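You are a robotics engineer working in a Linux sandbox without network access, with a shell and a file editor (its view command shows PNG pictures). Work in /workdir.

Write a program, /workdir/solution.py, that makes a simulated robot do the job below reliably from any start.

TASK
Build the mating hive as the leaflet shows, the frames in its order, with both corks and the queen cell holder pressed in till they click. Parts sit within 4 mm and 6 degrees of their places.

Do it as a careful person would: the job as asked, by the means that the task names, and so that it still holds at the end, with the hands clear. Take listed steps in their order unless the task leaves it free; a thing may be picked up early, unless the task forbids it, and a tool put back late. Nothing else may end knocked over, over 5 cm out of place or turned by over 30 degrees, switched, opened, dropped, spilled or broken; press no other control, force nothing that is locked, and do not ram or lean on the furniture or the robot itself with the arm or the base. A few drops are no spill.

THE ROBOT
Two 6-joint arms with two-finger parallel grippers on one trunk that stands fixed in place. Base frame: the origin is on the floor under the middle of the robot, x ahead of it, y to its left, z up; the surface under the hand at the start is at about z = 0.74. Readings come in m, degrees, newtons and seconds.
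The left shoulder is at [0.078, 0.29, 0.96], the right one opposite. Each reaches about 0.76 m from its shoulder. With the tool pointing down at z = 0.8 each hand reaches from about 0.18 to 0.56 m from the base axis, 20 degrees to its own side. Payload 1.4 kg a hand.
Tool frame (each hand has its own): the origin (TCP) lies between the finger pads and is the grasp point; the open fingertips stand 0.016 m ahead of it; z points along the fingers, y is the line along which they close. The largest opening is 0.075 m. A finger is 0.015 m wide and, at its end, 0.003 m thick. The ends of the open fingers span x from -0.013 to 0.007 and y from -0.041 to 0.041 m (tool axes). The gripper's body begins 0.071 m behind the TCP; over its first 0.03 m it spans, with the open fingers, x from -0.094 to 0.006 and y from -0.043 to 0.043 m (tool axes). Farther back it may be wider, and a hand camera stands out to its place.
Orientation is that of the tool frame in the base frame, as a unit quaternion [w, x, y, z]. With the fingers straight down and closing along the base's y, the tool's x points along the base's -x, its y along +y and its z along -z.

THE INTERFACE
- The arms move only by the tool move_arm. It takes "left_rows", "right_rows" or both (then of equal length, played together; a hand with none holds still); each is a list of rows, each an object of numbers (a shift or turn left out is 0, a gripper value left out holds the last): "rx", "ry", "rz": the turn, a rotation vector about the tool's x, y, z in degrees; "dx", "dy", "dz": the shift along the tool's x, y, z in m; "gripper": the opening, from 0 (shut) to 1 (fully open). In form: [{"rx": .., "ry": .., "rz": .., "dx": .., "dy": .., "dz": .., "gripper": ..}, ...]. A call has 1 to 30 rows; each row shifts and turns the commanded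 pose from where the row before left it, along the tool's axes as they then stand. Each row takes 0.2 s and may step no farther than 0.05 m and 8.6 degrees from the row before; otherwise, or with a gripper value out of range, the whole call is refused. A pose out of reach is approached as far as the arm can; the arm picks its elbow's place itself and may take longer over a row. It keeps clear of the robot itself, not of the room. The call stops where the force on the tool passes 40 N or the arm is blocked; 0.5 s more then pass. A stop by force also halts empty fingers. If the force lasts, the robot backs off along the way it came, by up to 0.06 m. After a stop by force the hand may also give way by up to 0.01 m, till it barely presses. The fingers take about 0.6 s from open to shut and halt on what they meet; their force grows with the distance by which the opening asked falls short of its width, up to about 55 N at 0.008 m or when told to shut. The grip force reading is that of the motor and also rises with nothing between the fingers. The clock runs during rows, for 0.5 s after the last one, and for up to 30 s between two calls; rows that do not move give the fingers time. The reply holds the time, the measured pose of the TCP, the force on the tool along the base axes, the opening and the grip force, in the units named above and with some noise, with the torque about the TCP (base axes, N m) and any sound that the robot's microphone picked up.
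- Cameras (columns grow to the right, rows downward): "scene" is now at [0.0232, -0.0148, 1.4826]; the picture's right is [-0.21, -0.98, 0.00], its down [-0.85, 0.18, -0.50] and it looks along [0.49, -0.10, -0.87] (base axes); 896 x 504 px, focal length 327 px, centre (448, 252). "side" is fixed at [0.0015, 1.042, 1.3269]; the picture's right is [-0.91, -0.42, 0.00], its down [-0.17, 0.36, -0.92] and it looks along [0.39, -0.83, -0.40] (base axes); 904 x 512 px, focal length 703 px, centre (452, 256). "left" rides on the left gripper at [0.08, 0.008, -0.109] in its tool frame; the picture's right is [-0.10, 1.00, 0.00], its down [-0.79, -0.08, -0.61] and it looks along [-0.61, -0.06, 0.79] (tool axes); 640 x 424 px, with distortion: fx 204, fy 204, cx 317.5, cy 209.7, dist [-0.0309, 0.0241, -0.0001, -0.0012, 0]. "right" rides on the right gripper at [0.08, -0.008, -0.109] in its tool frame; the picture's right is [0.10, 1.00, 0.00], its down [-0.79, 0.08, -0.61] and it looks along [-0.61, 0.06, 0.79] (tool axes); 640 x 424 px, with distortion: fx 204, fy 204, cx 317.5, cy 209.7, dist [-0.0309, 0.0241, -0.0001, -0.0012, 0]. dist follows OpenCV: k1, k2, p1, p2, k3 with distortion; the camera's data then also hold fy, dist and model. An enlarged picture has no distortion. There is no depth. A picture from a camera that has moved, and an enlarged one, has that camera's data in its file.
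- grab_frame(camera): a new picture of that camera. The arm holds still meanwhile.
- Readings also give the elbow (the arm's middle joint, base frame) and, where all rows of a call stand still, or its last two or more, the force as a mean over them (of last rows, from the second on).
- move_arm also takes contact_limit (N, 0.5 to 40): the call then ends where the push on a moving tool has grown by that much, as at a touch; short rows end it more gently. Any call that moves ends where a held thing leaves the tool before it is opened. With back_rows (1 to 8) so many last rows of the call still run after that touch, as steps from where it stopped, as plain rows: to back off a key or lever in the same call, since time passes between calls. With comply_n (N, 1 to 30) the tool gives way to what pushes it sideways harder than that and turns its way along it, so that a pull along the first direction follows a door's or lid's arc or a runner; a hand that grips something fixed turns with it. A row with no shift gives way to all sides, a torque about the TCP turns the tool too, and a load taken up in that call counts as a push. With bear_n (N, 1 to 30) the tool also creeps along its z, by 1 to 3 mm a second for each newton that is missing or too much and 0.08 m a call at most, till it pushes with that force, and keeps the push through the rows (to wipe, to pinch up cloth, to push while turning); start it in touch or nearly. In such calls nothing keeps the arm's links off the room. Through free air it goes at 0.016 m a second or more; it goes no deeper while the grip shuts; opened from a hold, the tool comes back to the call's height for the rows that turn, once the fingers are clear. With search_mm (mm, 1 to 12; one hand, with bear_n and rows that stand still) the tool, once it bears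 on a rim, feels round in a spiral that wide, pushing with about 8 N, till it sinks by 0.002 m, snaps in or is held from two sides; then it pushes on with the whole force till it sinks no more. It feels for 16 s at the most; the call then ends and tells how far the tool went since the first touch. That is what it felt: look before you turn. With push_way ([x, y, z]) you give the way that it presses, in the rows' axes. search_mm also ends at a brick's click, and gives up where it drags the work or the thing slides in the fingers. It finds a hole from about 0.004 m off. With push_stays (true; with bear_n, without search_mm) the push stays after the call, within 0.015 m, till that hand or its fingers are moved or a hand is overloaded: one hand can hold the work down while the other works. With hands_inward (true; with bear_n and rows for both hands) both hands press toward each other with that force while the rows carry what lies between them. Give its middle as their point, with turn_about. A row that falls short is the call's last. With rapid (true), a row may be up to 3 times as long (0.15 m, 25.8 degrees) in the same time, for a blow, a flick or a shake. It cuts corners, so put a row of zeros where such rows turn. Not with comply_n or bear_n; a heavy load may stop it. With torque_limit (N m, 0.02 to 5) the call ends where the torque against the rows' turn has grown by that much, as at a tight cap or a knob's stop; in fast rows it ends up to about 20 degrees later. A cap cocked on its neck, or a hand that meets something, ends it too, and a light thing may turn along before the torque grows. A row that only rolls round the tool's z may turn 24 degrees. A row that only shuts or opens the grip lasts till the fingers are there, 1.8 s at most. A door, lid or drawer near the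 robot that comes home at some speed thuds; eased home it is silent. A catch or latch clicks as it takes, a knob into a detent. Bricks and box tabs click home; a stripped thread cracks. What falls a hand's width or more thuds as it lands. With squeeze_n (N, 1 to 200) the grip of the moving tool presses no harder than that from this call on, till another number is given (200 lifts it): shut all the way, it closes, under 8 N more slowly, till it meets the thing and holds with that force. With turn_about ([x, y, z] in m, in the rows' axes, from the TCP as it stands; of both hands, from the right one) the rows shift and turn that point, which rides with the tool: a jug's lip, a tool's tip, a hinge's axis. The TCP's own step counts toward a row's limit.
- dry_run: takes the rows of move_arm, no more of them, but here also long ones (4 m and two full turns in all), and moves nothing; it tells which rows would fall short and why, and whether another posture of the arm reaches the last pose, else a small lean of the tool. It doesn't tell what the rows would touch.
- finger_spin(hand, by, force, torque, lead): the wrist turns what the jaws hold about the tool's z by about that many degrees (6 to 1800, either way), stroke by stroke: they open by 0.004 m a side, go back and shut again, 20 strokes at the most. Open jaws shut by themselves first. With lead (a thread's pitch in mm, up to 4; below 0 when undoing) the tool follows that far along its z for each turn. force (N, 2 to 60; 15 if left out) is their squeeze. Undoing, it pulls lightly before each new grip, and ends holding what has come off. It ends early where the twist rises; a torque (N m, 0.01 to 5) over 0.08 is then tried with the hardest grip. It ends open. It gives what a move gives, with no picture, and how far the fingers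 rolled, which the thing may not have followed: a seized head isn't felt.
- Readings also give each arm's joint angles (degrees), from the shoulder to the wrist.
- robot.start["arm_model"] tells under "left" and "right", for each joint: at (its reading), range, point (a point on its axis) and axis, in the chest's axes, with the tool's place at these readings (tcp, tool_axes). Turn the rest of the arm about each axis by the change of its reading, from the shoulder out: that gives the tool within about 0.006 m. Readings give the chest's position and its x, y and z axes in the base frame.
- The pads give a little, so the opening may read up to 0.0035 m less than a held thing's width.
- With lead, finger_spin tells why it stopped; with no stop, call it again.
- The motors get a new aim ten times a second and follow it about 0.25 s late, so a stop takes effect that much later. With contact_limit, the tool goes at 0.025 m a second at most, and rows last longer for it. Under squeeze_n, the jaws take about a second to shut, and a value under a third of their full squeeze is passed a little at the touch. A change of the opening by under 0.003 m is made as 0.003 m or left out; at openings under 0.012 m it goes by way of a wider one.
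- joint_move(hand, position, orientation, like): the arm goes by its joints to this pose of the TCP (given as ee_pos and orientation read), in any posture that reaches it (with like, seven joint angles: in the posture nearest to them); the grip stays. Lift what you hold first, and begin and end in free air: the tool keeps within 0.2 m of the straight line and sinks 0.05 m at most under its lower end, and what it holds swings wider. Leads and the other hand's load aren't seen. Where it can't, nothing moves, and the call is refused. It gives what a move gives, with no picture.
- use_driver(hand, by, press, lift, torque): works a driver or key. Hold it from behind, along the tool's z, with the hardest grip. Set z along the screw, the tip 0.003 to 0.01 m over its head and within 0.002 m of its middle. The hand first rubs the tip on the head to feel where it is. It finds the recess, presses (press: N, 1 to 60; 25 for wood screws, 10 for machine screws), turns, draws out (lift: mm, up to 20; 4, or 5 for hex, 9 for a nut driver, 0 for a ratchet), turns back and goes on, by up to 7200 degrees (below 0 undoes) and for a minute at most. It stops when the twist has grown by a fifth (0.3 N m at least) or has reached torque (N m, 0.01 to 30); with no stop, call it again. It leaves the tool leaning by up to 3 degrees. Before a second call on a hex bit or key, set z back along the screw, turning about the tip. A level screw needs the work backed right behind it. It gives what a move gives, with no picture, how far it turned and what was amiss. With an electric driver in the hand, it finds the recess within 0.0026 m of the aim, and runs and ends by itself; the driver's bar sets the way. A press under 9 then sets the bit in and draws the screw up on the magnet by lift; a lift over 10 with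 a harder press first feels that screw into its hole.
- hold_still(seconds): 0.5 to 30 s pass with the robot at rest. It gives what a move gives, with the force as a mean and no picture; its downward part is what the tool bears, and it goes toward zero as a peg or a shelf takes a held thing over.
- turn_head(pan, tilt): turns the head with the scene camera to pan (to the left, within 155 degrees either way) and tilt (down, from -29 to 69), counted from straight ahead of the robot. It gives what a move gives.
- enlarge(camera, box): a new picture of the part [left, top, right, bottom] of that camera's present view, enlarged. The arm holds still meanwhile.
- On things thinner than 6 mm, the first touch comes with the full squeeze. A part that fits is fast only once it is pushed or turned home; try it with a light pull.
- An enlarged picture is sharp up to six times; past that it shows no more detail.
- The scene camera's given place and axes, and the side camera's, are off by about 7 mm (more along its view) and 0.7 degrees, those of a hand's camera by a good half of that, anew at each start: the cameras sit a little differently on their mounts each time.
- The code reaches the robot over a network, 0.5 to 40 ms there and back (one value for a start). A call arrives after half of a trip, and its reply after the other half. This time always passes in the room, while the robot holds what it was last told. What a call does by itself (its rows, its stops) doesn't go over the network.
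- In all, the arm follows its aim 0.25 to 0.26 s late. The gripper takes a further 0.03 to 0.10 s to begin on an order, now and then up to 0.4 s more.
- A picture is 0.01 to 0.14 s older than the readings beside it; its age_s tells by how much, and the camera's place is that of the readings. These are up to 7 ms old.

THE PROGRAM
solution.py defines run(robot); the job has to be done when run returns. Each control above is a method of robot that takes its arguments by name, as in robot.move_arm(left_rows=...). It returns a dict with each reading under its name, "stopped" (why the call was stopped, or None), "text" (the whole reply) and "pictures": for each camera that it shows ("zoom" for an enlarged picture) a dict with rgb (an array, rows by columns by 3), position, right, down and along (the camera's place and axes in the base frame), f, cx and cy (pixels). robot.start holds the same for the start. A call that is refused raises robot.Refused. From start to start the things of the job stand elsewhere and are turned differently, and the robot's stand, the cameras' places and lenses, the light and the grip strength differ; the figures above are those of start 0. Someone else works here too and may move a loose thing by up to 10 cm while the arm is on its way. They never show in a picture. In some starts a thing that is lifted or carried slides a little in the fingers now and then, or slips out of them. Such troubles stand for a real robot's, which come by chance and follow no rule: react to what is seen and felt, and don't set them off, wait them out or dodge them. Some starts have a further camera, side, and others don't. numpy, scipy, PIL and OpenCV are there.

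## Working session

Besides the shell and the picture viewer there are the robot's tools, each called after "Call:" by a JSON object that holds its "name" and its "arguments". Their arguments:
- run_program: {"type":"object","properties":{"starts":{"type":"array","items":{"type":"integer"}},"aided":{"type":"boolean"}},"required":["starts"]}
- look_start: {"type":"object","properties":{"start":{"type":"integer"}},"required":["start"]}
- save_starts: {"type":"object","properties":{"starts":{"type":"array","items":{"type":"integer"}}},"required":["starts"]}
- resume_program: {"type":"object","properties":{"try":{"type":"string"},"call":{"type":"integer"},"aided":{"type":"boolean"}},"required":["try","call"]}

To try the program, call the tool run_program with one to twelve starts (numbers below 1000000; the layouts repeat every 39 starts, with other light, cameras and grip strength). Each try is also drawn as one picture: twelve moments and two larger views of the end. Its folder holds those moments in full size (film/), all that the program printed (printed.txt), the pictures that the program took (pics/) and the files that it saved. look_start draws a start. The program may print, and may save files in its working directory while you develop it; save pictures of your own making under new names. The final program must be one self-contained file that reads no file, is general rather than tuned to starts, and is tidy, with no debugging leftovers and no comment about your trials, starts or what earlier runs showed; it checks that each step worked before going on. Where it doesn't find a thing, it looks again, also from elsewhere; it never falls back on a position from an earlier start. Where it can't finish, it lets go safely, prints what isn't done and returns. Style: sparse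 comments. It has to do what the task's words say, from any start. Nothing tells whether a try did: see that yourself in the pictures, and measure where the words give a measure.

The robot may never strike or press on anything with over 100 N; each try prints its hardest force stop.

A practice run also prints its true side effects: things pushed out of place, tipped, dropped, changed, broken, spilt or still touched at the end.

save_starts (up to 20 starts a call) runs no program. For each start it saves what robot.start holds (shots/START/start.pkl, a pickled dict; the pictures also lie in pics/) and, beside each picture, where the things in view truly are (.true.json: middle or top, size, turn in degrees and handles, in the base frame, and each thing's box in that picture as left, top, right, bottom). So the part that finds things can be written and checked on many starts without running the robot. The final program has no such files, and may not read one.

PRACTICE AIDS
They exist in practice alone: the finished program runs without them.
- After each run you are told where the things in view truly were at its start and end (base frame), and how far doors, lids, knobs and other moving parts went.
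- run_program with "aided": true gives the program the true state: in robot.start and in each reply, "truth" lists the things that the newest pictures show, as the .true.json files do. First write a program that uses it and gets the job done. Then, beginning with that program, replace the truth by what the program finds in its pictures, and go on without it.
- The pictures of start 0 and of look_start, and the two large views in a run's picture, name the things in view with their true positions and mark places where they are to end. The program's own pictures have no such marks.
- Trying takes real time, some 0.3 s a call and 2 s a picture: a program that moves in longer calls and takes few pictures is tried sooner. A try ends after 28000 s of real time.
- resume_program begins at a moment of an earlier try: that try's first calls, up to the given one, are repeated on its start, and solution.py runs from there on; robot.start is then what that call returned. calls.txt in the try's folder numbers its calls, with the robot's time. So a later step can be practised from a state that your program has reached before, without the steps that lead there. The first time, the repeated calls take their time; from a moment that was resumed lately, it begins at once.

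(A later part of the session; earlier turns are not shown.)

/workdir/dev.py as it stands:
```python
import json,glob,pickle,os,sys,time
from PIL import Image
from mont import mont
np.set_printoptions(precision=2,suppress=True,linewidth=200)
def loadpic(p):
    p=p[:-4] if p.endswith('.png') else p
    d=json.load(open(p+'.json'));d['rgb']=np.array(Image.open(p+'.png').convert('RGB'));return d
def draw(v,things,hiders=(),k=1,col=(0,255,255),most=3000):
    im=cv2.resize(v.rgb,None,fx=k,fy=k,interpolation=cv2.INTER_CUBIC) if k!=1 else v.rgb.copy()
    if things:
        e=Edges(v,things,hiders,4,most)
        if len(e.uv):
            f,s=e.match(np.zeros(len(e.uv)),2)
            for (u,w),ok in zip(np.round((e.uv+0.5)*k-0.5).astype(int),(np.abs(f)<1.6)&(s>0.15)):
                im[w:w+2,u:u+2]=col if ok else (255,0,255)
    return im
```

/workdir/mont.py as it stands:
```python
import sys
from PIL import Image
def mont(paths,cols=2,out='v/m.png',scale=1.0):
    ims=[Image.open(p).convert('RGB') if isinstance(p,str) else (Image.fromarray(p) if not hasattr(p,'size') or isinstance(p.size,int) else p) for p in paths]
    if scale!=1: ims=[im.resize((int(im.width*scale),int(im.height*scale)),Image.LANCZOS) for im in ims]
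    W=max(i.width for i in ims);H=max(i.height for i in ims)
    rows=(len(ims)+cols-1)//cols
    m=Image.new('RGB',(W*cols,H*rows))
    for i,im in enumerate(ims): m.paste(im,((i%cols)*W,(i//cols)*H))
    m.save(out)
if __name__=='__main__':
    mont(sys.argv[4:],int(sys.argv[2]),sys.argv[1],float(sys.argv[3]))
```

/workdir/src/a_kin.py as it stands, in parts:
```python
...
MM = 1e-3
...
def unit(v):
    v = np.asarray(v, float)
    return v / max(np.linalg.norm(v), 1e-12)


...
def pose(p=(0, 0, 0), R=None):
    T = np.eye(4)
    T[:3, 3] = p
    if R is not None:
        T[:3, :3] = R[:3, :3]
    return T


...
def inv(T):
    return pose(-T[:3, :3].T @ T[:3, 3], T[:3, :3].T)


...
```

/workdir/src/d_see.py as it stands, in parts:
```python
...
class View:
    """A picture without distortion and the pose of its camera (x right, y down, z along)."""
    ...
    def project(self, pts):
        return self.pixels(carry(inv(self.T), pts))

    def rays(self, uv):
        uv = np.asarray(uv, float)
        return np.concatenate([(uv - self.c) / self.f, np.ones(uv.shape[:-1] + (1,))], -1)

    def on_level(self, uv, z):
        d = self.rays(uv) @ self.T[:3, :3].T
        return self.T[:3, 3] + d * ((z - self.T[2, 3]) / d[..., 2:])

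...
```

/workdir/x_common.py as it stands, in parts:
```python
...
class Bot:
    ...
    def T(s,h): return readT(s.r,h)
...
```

View /workdir/v/m.png

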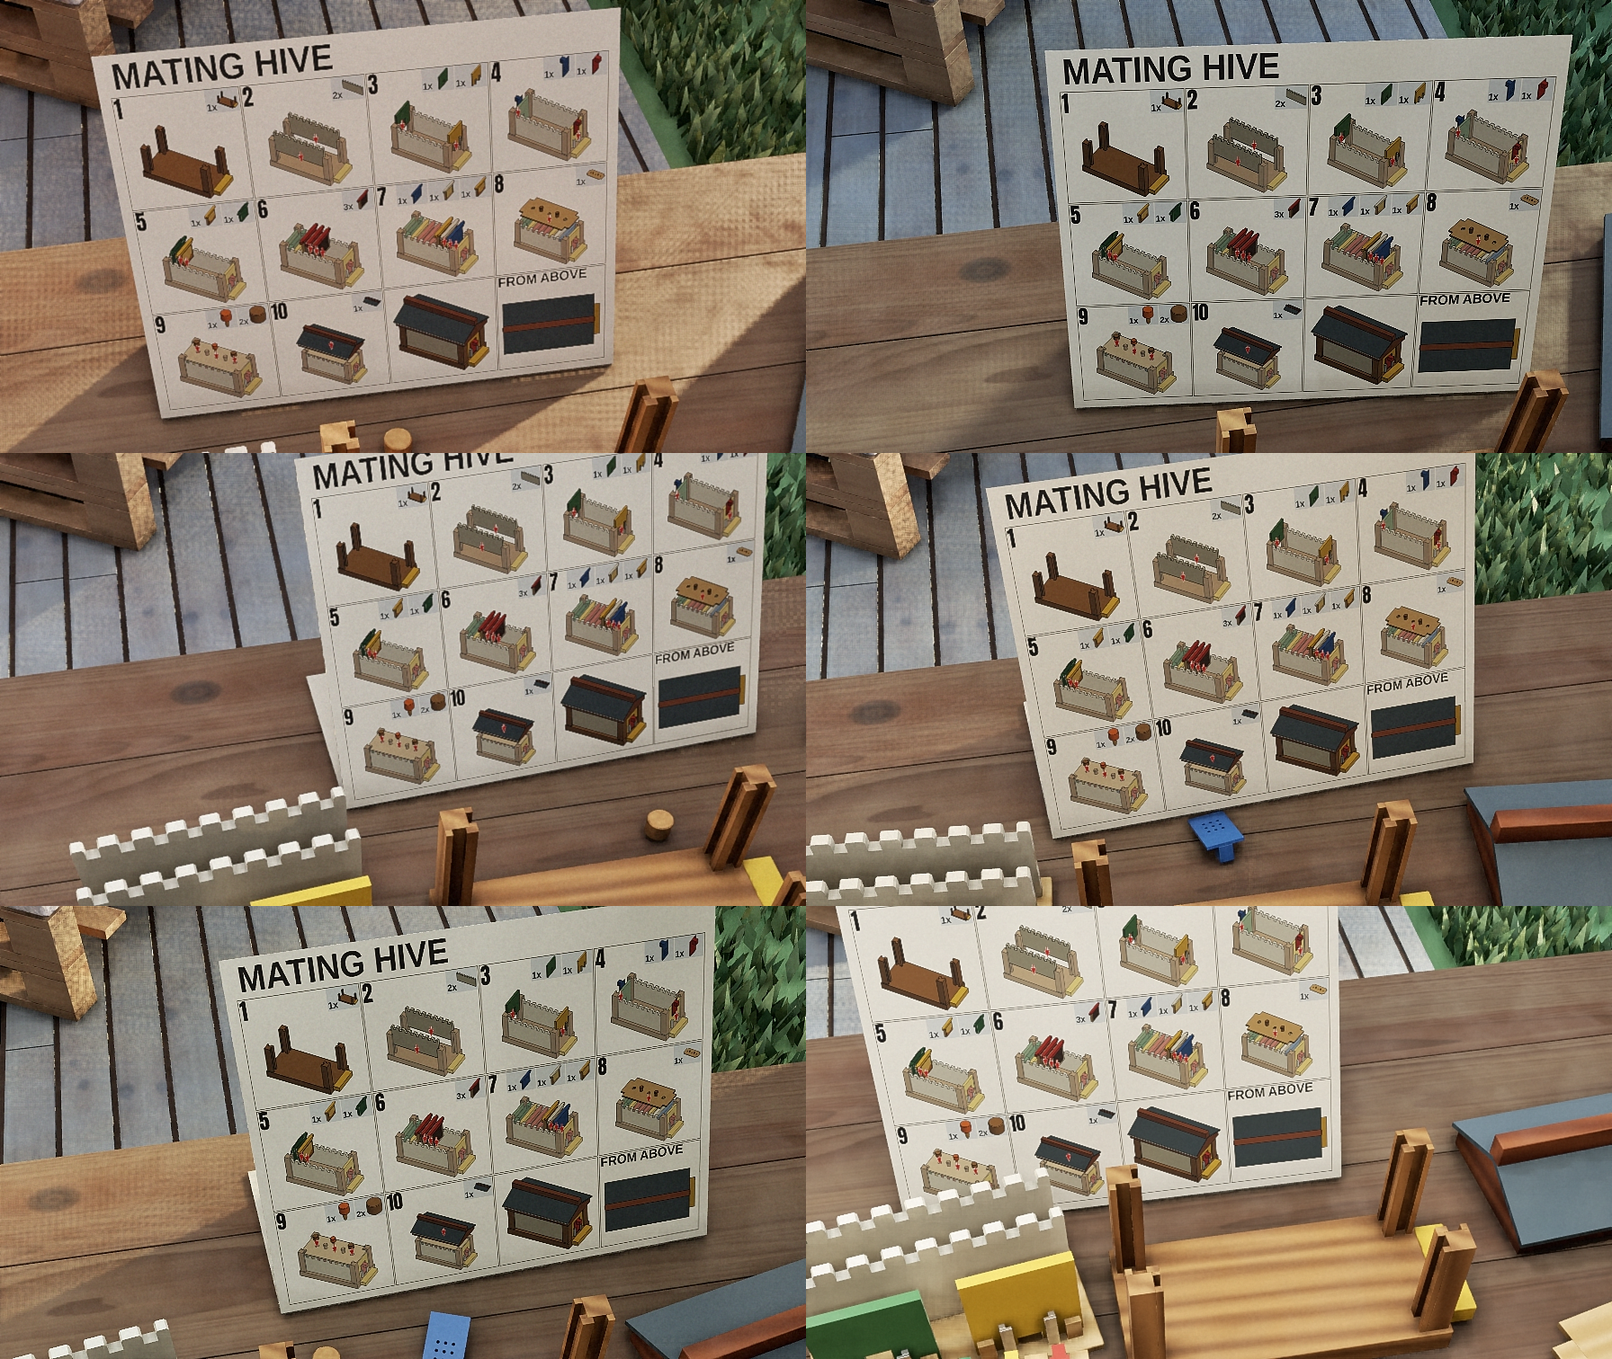

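View /workdir/v/m2.png

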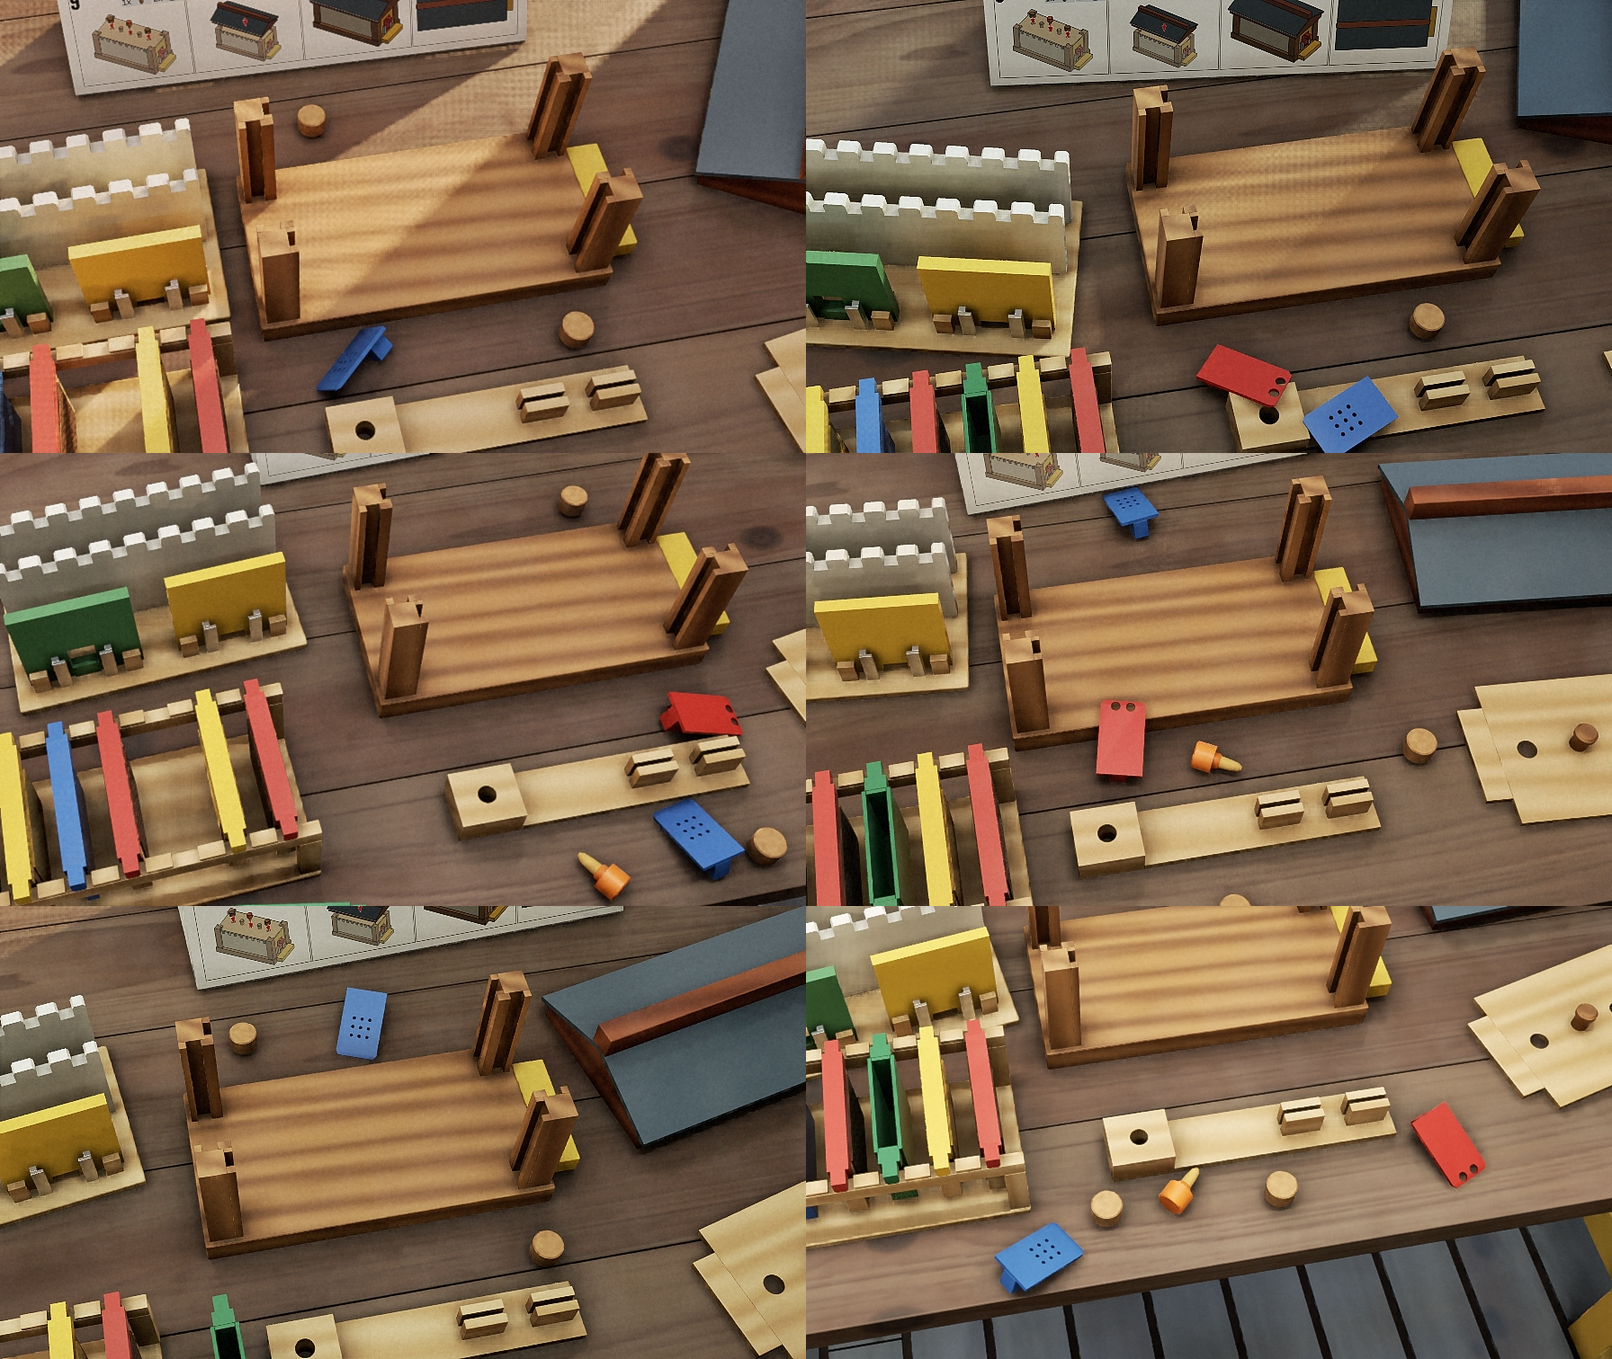

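```bash
cd /workdir && python3 mont.py v/m.png 2 0.9 runs/006_start{1,4,5,7,8,9}/pics/007_scene.png; python3 mont.py v/m2.png 2 1 runs/006_start1/pics/{014,015}_zoom.png runs/005_start0/pics/{007,008}_zoom.png; python3 mont.py v/m3.png 3 0.9 runs/006_start1/pics/{019,021,025,027}_zoom.png runs/006_start4/pics/0{15,17,21,23}_zoom.png runs/006_start5/pics/015_zoom.png; ls runs/006_start4/pics; cat runs/006_start1/printed.txt | tail -20
```

```text
000_left.json
000_left.png
000_right.json
000_right.png
000_scene.json
000_scene.png
000_side.json
000_side.png
007_scene.json
007_scene.png
008_zoom.json
008_zoom.png
009_zoom.json
009_zoom.png
010_zoom.json
010_zoom.png
011_zoom.json
011_zoom.png
014_zoom.json
014_zoom.png
016_zoom.json
016_zoom.png
020_zoom.json
020_zoom.png
022_zoom.json
022_zoom.png
left err mm [-0.2  0.3 -0.6] deg [-0.    0.   -0.11] F [-2.7, 0.8, -2.5] t 0.8
left err mm [0.1 1.5 0.9] deg [ 0.26 -0.01  0.16] F [-1.8, -3.8, -2.2] t 3.3
right err mm [-0.5 -0.4 -0.9] deg [-0.  0. -0.] F [0.7, 0.2, 0.5] t 4.1
right err mm [0.2 0.3 0.5] deg [-0.16  0.2  -0.16] F [3.6, -3.5, 1.2] t 6.6
left err mm [-3.  -2.  -0.2] deg [ 0.42  0.1  -0.1 ] F [4.2, 2.2, -0.4] t 11.4
[0.397, 0.1179, 0.9994] [0.162, 0.269, 0.762, -0.566]
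left err mm [ 1.  -1.4 -0. ] deg [-0.59 -0.19 -0.32] F [-0.2, 1.4, -1.5] t 15.4
0.0746
0.0257
right err mm [-1.7 -1.9  1.8] deg [ 0.13 -0.3   0.45] F [-1.6, -0.7, -1.9] t 20.3
0.0749
0.0257Traceback (most recent call last):
  File "/workdir/mont.py", line 12, in <module>
    mont(sys.argv[4:],int(sys.argv[2]),sys.argv[1],float(sys.argv[3]))
    ~~~~^^^^^^^^^^^^^^^^^^^^^^^^^^^^^^^^^^^^^^^^^^^^^^^^^^^^^^^^^^^^^^
  File "/workdir/mont.py", line 4, in mont
    ims=[Image.open(p).convert('RGB') if isinstance(p,str) else (Image.fromarray(p) if not hasattr(p,'size') or isinstance(p.size,int) else p) for p in paths]
         ~~~~~~~~~~^^^
    fp = builtins.open(filename, "rb")
FileNotFoundError: [Errno 2] No such file or directory: 'runs/006_start4/pics/015_zoom.png'
```

View /workdir/v/m.png

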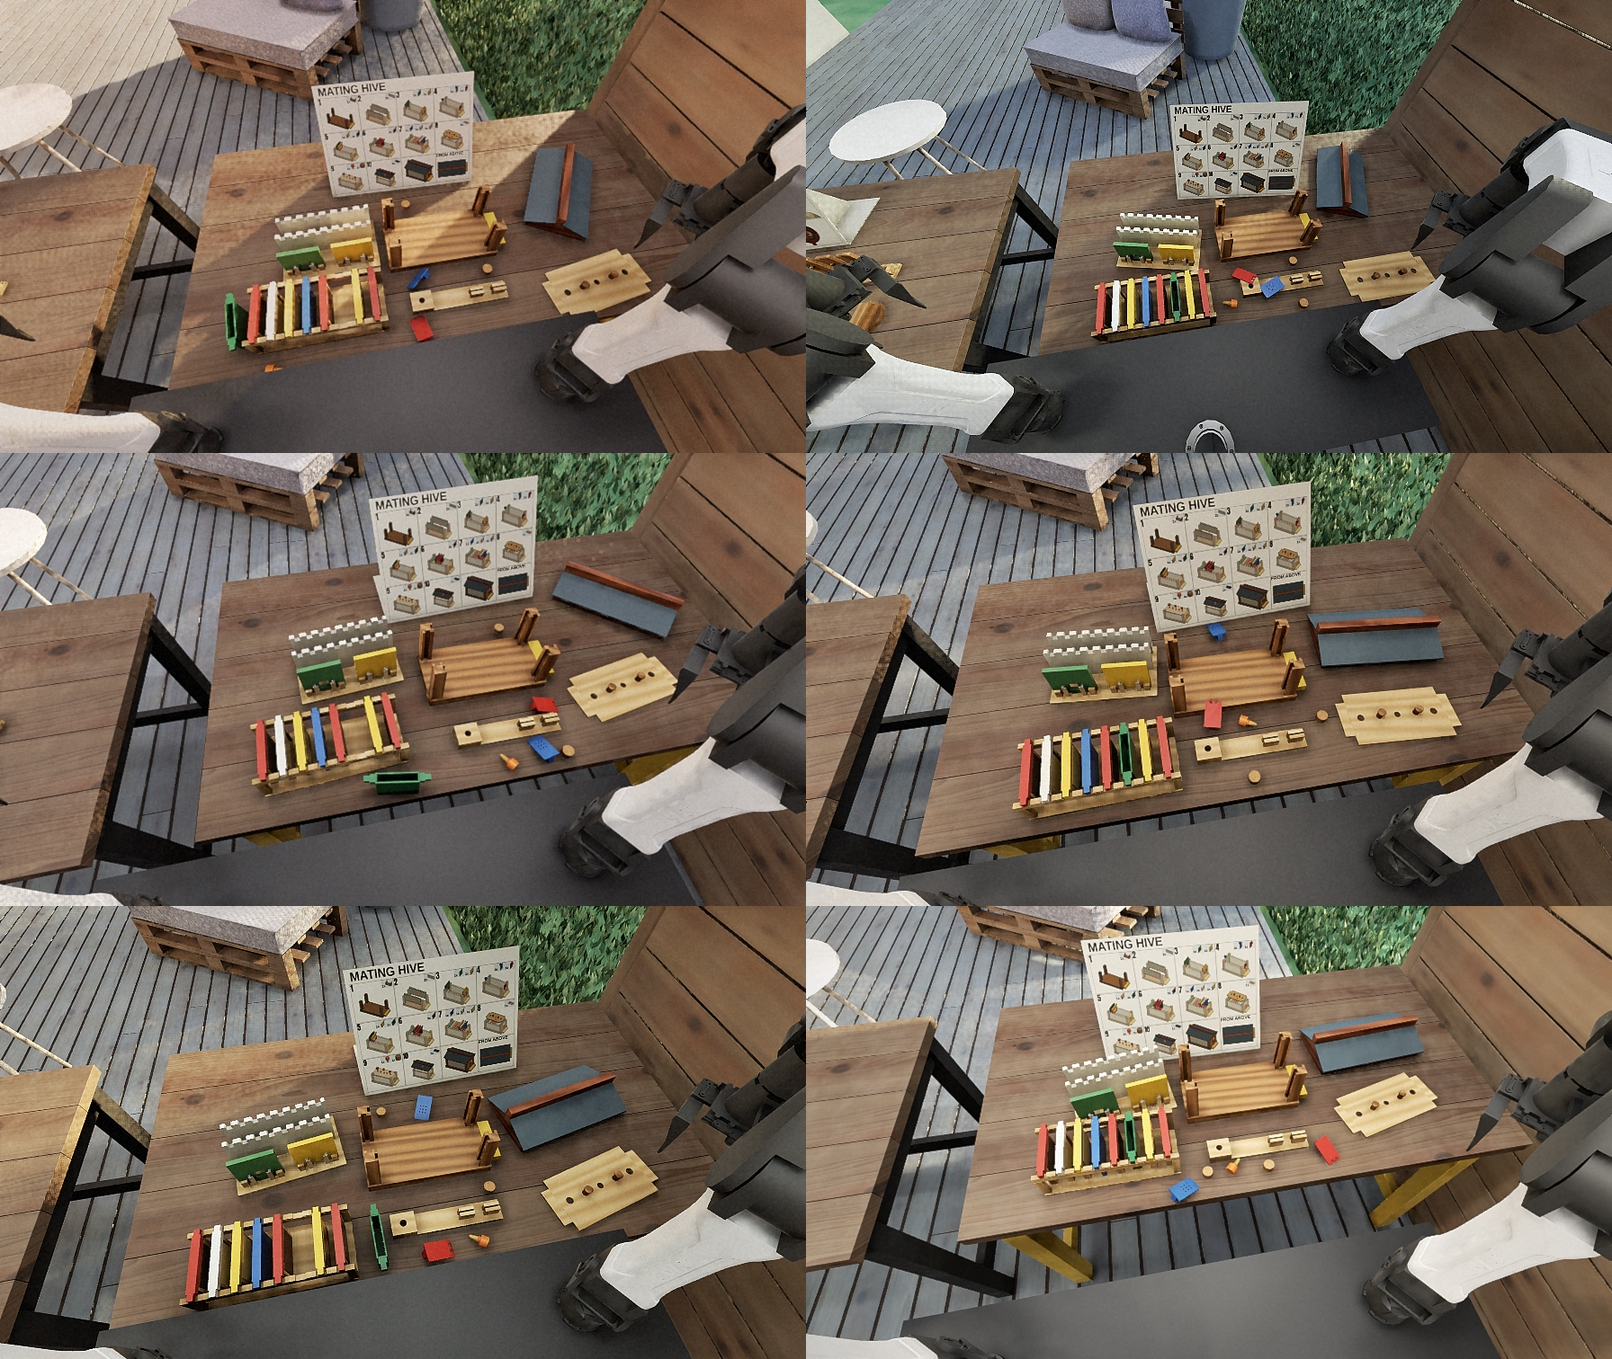

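View /workdir/v/m2.png

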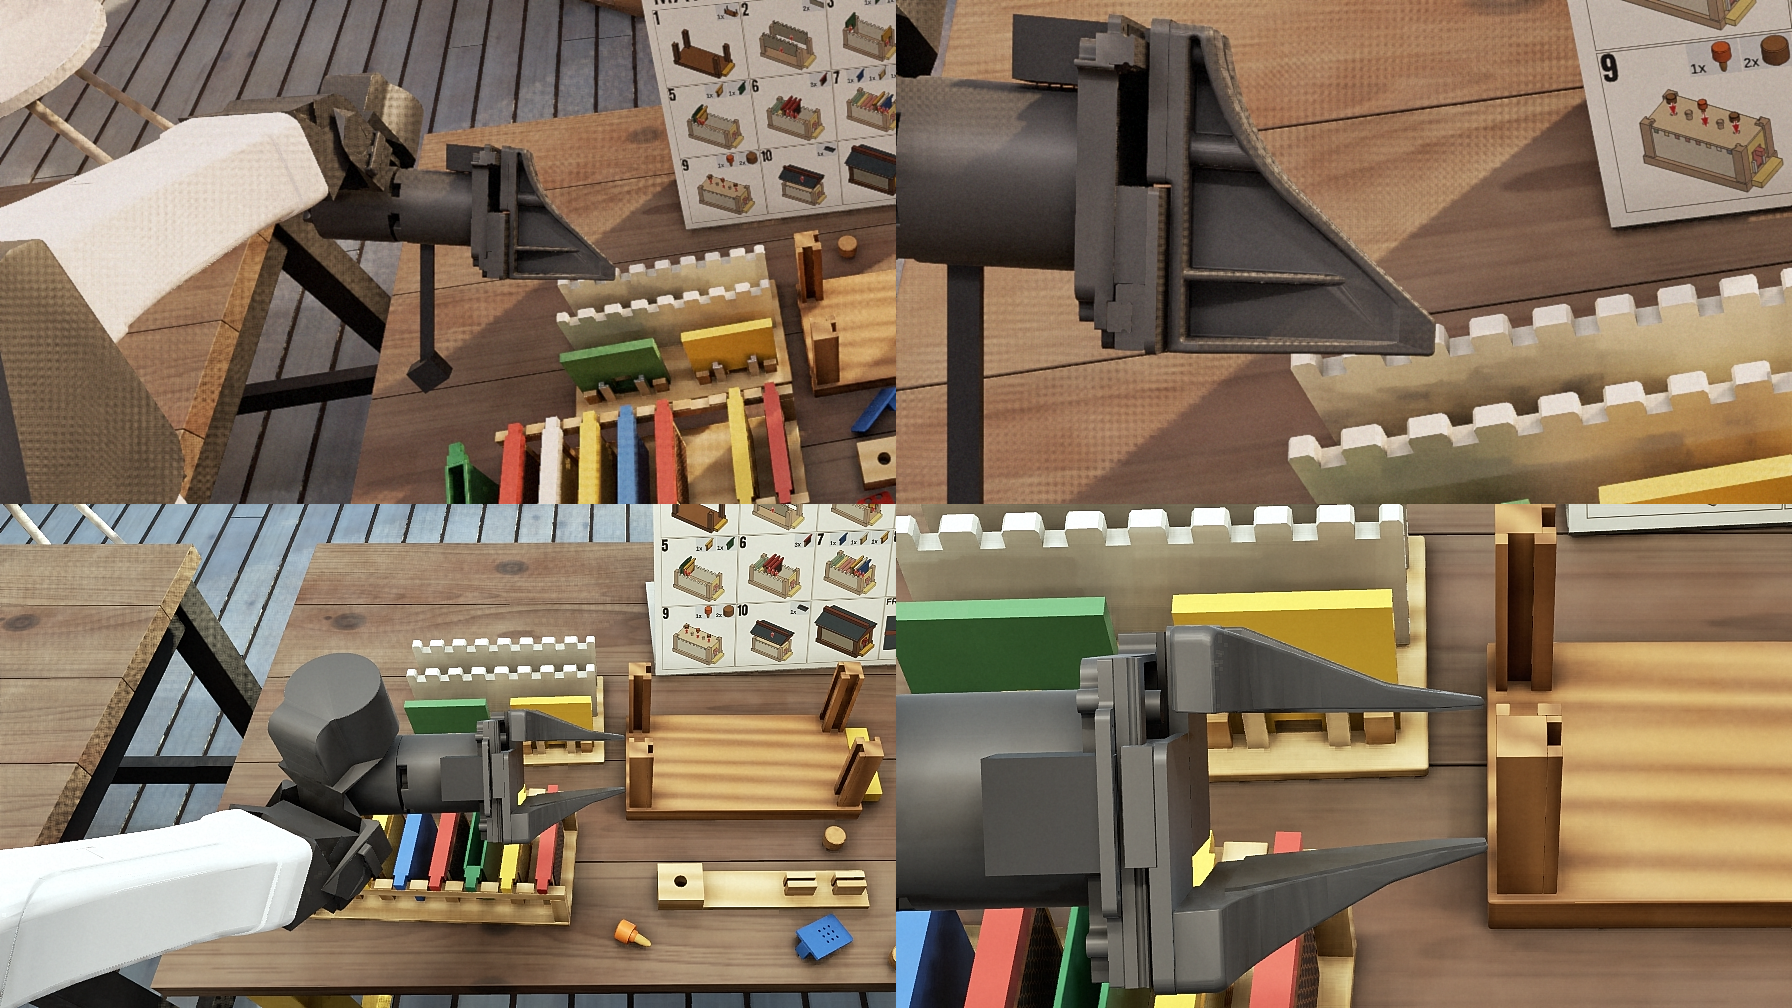

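View /workdir/v/m3.png

```text
The path /workdir/v/m3.png does not exist. Please provide a valid path.
```

```bash
cd /workdir && cat > t_grip.py <<'E'
for f in ('a_kin','b_solid','d_see'): exec(open('src/%s.py'%f).read())
exec(open('dev.py').read())
def P(p,q): return pose(p,Rotation.from_quat([q[1],q[2],q[3],q[0]]).as_matrix())
def bp(v,T,uv,ax,val):
    M=inv(T)@v.T; d=M[:3,:3]@v.rays(np.array(uv,float)); o=M[:3,3]
    return (o+d*(val*MM-o[ax])/d[ax])*1000
v=View(loadpic('runs/006_start1/pics/015_zoom'));T=P([0.397,0.1179,0.9994],[0.162,0.269,0.762,-0.566])
print((inv(T)@v.T)[:3,3])
for uv in ((541,325),(540,354),(272,352),(400,178),(362,140),(345,100),(333,40),(280,20),(252,20),(185,32),(180,295),(215,348),(0,78),(0,258),(118,15),(118,80),(50,268),(88,268)): print(uv,bp(v,T,uv,1,0))
v=View(loadpic('runs/006_start1/pics/014_zoom'))
for uv in ((615,268),(614,280),(419,245),(434,245),(420,350),(405,368),(428,392),(451,370),(430,348),(305,215),(315,235),(395,170),(395,240),(470,172),(420,100),(380,75),(330,80)): print(uv,bp(v,T,uv,1,0))
v=View(loadpic('runs/005_start0/pics/008_zoom'));T=P([0.3603,0.0181,1.0202],[0.616,0.632,0.35,-0.313])
print((inv(T)@v.T)[:3,3])
for uv,x in (((587,192),0),((587,203),0),((590,333),0),((590,344),0),((478,176),-20),((490,378),-20),((345,122),-70),((345,468),-70),((280,122),-70),((280,485),-70),((310,208),-70),((300,395),-70),((205,155),-70),((205,485),-70)): print(uv,bp(v,T,uv,0,x))
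E
python3 t_grip.py; python3 mont.py v/m3.png 3 0.9 runs/006_start1/pics/{019,021,025,027}_zoom.png runs/006_start4/pics/0{14,16,20,22}_zoom.png runs/006_start5/pics/014_zoom.png
```

```text
[-0.   -0.63 -0.  ]
(541, 325) [-0.68  0.    3.36]
(540, 354) [9.12 0.   3.78]
(272, 352) [ 15.21   0.   -78.55]
(400, 178) [-45.07   0.   -44.36]
(362, 140) [-56.11   0.   -56.75]
(345, 100) [-68.44   0.   -62.78]
(333, 40) [-87.33   0.   -67.75]
(280, 20) [-91.56   0.   -83.79]
(252, 20) [-90.41   0.   -91.91]
(185, 32) [ -83.92    0.   -110.78]
(180, 295) [  -0.7     0.   -106.42]
(215, 348) [ 15.3    0.   -95.22]
(0, 78) [ -62.76    0.   -160.64]
(0, 258) [  -7.5     0.   -156.96]
(118, 15) [ -86.59    0.   -129.88]
(118, 80) [ -66.36    0.   -128.5 ]
(50, 268) [  -5.74    0.   -143.22]
(88, 268) [  -6.76    0.   -132.79]
(615, 268) [-0.58  0.    2.6 ]
(614, 280) [9.57 0.   2.56]
(419, 245) [  -5.82    0.   -143.33]
(434, 245) [  -6.82    0.   -133.06]
(420, 350) [  75.86    0.   -137.14]
(405, 368) [  90.39    0.   -146.44]
(428, 392) [ 108.61    0.   -129.39]
(451, 370) [  90.64    0.   -114.5 ]
(430, 348) [  73.95    0.   -130.35]
(305, 215) [ -20.82    0.   -219.  ]
(315, 235) [  -6.65    0.   -211.81]
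(395, 170) [ -61.62    0.   -163.32]
(395, 240) [  -8.09    0.   -159.77]
(470, 172) [ -66.76    0.   -111.91]
(420, 100) [-117.52    0.   -150.18]
(380, 75) [-132.02    0.   -177.95]
(330, 80) [-122.79    0.   -209.7 ]
[-0.57 -0.01 -0.01]
(587, 192) [ 0.   17.49 12.16]
(587, 203) [ 0.   14.27 12.14]
(590, 333) [  0.   -23.73  12.88]
(590, 344) [  0.   -26.94  12.86]
(478, 176) [-20.    21.04 -19.47]
(490, 378) [-20.   -35.77 -16.27]
(345, 122) [-70.    31.98 -52.85]
(345, 468) [-70.   -56.15 -53.01]
(280, 122) [-70.    31.97 -69.3 ]
(280, 485) [-70.   -60.31 -69.42]
(310, 208) [-70.    10.04 -61.75]
(300, 395) [-70.   -37.51 -64.35]
(205, 155) [-70.    23.56 -88.22]
(205, 485) [-70.   -60.12 -88.28]
```

View /workdir/v/m3.png

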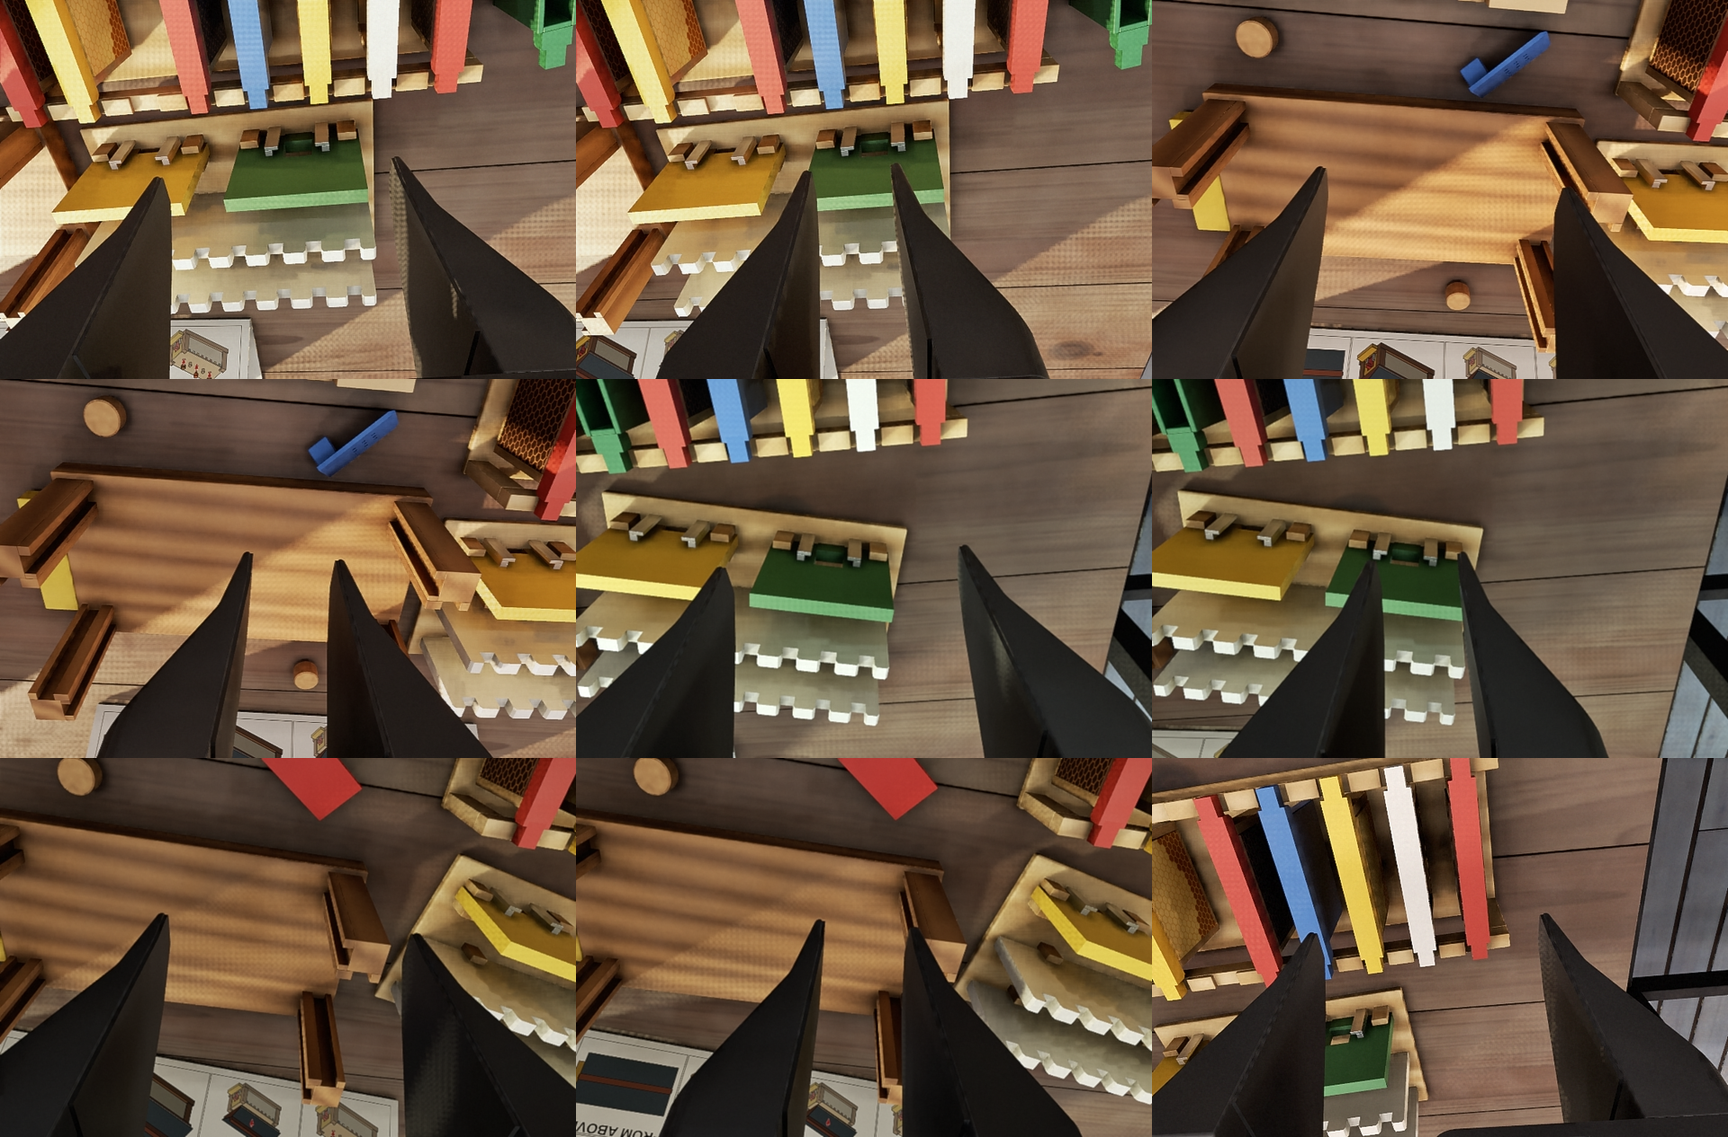

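```bash
cd /workdir && python3 -c "
import json,glob
d=json.load(open('shots/0/pics/000_scene.true.json'))
print(type(d), d.keys() if isinstance(d,dict) else '')
L=d if isinstance(d,list) else d[list(d.keys())[0]]
for t in L[:20]: print(json.dumps(t)[:230])
"; cat t_dim.py | head -24; python3 mont.py v/m.png 2 1 runs/006_start1/pics/000_side.png runs/006_start1/pics/007_scene.png runs/006_start9/pics/000_scene.png runs/006_start1/pics/008_zoom.png
```

```text
<class 'dict'> dict_keys(['time_s', 'things'])
for f in ('src/a_kin.py','src/b_solid.py','src/d_see.py','dev.py','dims.py'): exec(open(f).read())
def P(x,y,z,yaw): return at(x,y,z)@turn(Z,yaw)
def world(S):
    sh={k:Shape(v) for k,v in S.items()}
    W={}
    def add(n,k,T): W[n]=Thing(n,sh[k],T); W[n].kind=k
    add('hive','hive',P(541,-143,740,-89.6))
    add('s1','side',P(623,151,748,-88));add('s2','side',P(671,153,748,-88))
    add('ent','entrance',P(574.5,88,748,-88));add('vent','vent',P(570.5,212,748,-88))
    add('stand','stand',P(572.5,150,740,-88));add('rack','rack',P(403.5,208,740,-2))
    for i,k in enumerate(['dark','honey','feeder','dark','dummy','honey','wax','dark']): add('f%d'%i,k,W['rack'].T@at(0,(i-3.5)*36,12))
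    add('tray','tray',P(379,-156,740,-89.3));add('crown','crown',P(387,-598,740,98));add('roof','roof',P(572,-547,740,-90))
    add('es','eslide',P(391,-379,744,-140)@turn(X,68)@at(0,8.5,-31));add('vs','vslide',P(316,-211,744,-149)@turn(X,68)@at(0,8.5,-31))
    add('c1','cork',P(437,-244,740,0));add('c2','cork',P(295,-291,740,0))
    add('holder','holder',P(330,6,751,-114)@turn(Y,-102))
    return W
if __name__=='__main__':
    t=time.time();W=world(shapes(D));print(time.time()-t)
    V=[View(loadpic('runs/002_start0/pics/%03d_zoom'%i)) for i in range(11,16)]
    T=list(W.values())
    t=time.time()
    u=Unknown(V,V[0].T[:3,3],leeway(6,0.6))
    print({k.name:np.round(v,2) for k,v in fit(V,[W[n] for n in ('s1','s2','ent','vent','crown','roof','f0','f3','f4','f6','f7')],[W['hive'],W['rack'],W['stand']],[u]).items()},u.x,time.time()-t)
    for n in ('hive','tray','c1','c2','holder'):Traceback (most recent call last):
  File "<string>", line 6, in <module>
    for t in L[:20]: print(json.dumps(t)[:230])
             ~^^^^^
TypeError: 'float' object is not subscriptable
```

View /workdir/v/m.png

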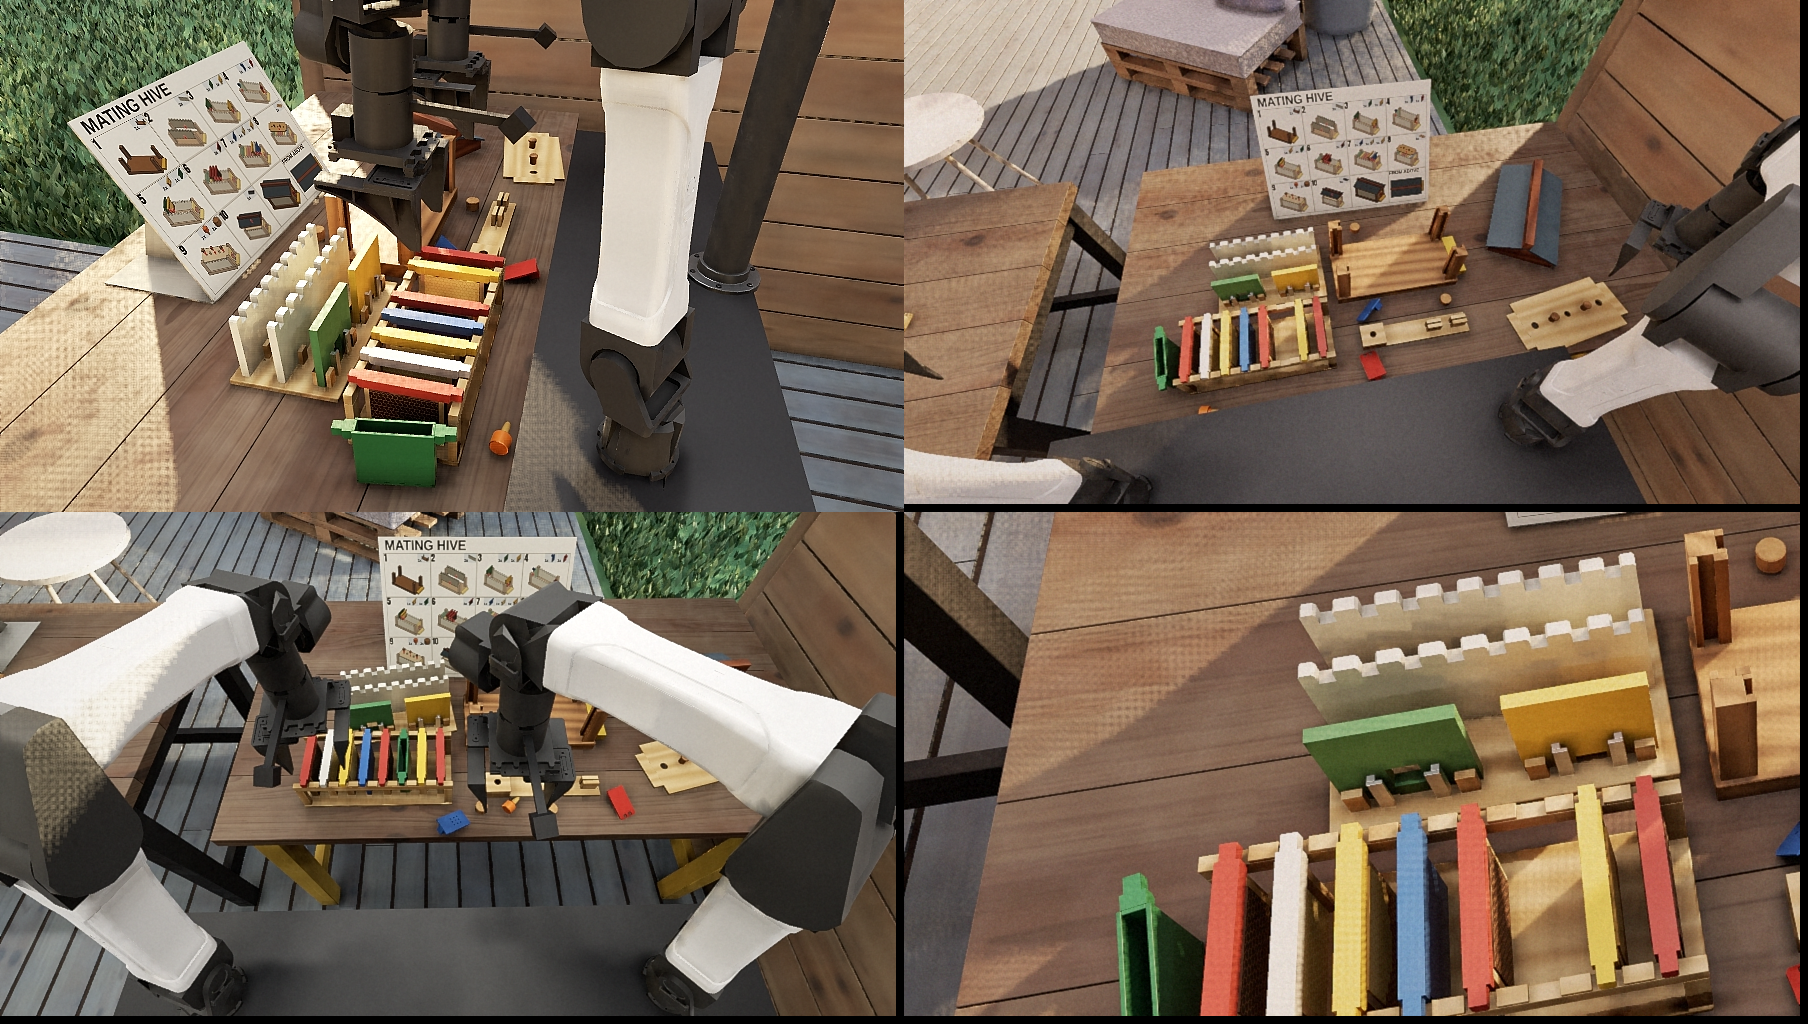

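```bash
cd /workdir && cat > t_plat.py <<'E'
for f in ('a_kin','b_solid','d_see'): exec(open('src/%s.py'%f).read())
exec(open('dev.py').read())
np.set_printoptions(precision=3)
a=View(loadpic('runs/006_start1/pics/007_scene'));b=View(loadpic('runs/006_start1/pics/000_side'))
def ray(v,uv): return v.T[:3,3],unit(v.T[:3,:3]@v.rays(np.array(uv,float)))
def tri(*L):
    A=np.zeros((3,3));c=np.zeros(3)
    for v,uv in L:
        o,d=ray(v,uv);P=np.eye(3)-np.outer(d,d);A+=P;c+=P@o
    return np.linalg.solve(A,c)
for z in (0.75,0.78,0.8,0.85,0.89): print(z,a.on_level([(346,403),(616,349),(143,442),(668,347)],z)[:,:2].ravel(),b.on_level([(507,480),(567,170),(578,131)],z)[:,:2].ravel())
print('leaflet',tri((a,(346,95)),(b,(67,122))),tri((a,(527,80)),(b,(245,42))),tri((a,(368,219)),(b,(213,303))),a.on_level([(368,219),(522,201)],0.745))
print('holder',b.on_level([(501,440)],0.75),a.on_level([(304,409)],0.75))
print('wall',a.on_level([(657,124),(745,250)],0.74), 'mast',b.on_level([(722,270)],0.77))
for s in range(20):
    d=json.load(open('shots/%d/pics/000_scene.true.json'%s))['things']
    if s==0:
        for t in d[:3]: print(json.dumps(t)[:300])
        print([t.get('name') for t in d])
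E
python3 t_plat.py
```

```text
0.75 [ 0.186  0.159  0.194 -0.404  0.184  0.529  0.179 -0.514] [ 0.172  0.288  0.17  -0.469  0.161 -0.684]
0.78 [ 0.18   0.152  0.187 -0.388  0.177  0.507  0.173 -0.493] [ 0.17   0.31   0.168 -0.405  0.16  -0.609]
0.8 [ 0.175  0.148  0.183 -0.377  0.173  0.492  0.169 -0.48 ] [ 0.168  0.325  0.166 -0.362  0.159 -0.558]
0.85 [ 0.165  0.136  0.172 -0.351  0.163  0.455  0.158 -0.446] [ 0.165  0.362  0.163 -0.256  0.156 -0.432]
0.89 [ 0.156  0.127  0.163 -0.329  0.154  0.426  0.15  -0.419] [ 0.162  0.391  0.161 -0.171  0.155 -0.331]
leaflet [0.784 0.085 1.009] [ 0.773 -0.337  1.005] [0.634 0.093 0.75 ] [[ 0.64   0.093  0.745]
 [ 0.629 -0.329  0.745]]
holder [[0.186 0.239 0.75 ]] [[0.189 0.239 0.75 ]]
wall [[ 0.877 -0.865  0.74 ]
 [ 0.377 -0.839  0.74 ]] mast [[-0.085 -0.134  0.77 ]]
{"name": "side wall", "centre": [0.623, 0.151, 0.794], "size": [0.228, 0.01, 0.092], "yaw": -88.0, "tilt": 0, "foot_top_z": [0.748, 0.84], "box": [307, 184, 383, 208]}
{"name": "side wall", "centre": [0.671, 0.153, 0.794], "size": [0.228, 0.01, 0.092], "yaw": -88.0, "tilt": 0, "foot_top_z": [0.748, 0.84], "box": [295, 171, 380, 198]}
{"name": "entrance wall", "centre": [0.571, 0.088, 0.794], "size": [0.095, 0.017, 0.092], "yaw": -88.0, "tilt": 0, "foot_top_z": [0.748, 0.84], "box": [344, 199, 384, 230]}
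['side wall', 'side wall', 'entrance wall', 'entrance slide', 'vent wall', 'vent slide', 'frame feeder', 'honey frame', 'dark comb frame', 'dark comb frame', 'dark comb frame', 'honey frame', 'wax sheet frame', 'dummy board', 'crown board', 'hive roof']
```

```bash
cd /workdir && cat >> t_plat.py <<'E'
print([ (z,b.project(np.array([0.06,0.3,z])).round(),a.project(np.array([0.06,-0.3,z])).round()) for z in (0.75,0.8,0.85,0.89,0.96)])
for s in range(20):
    d=json.load(open('shots/%d/pics/000_scene.true.json'%s))['things']
    print([t['foot_top_z'][0] for t in d if t['name'] in('crown board','hive roof','side wall')],end=' ')
E
python3 t_plat.py | tail -2
```

```text
[(0.75, array([617., 513.]), array([595., 428.])), (0.8, array([625., 481.]), array([605., 425.])), (0.85, array([634., 446.]), array([616., 421.])), (0.89, array([642., 415.]), array([627., 417.])), (0.96, array([657., 355.]), array([648., 409.]))]
[0.748, 0.748, 0.74, 0.74] [0.748, 0.748, 0.74, 0.74] [0.748, 0.748, 0.74, 0.74] [0.748, 0.748, 0.74, 0.74] [0.748, 0.748, 0.74, 0.74] [0.748, 0.748, 0.74, 0.74] [0.748, 0.748, 0.74, 0.74] [0.748, 0.748, 0.74, 0.74] [0.748, 0.748, 0.74, 0.74] [0.748, 0.748, 0.74, 0.74] [0.748, 0.748, 0.74, 0.74] [0.748, 0.748, 0.74, 0.74] [0.748, 0.748, 0.74, 0.74] [0.748, 0.748, 0.74, 0.74] [0.748, 0.748, 0.74, 0.74] [0.748, 0.748, 0.74, 0.74] [0.748, 0.748, 0.74, 0.74] [0.748, 0.748, 0.74, 0.74] [0.748, 0.748, 0.74, 0.74] [0.748, 0.748, 0.74, 0.74] 
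```

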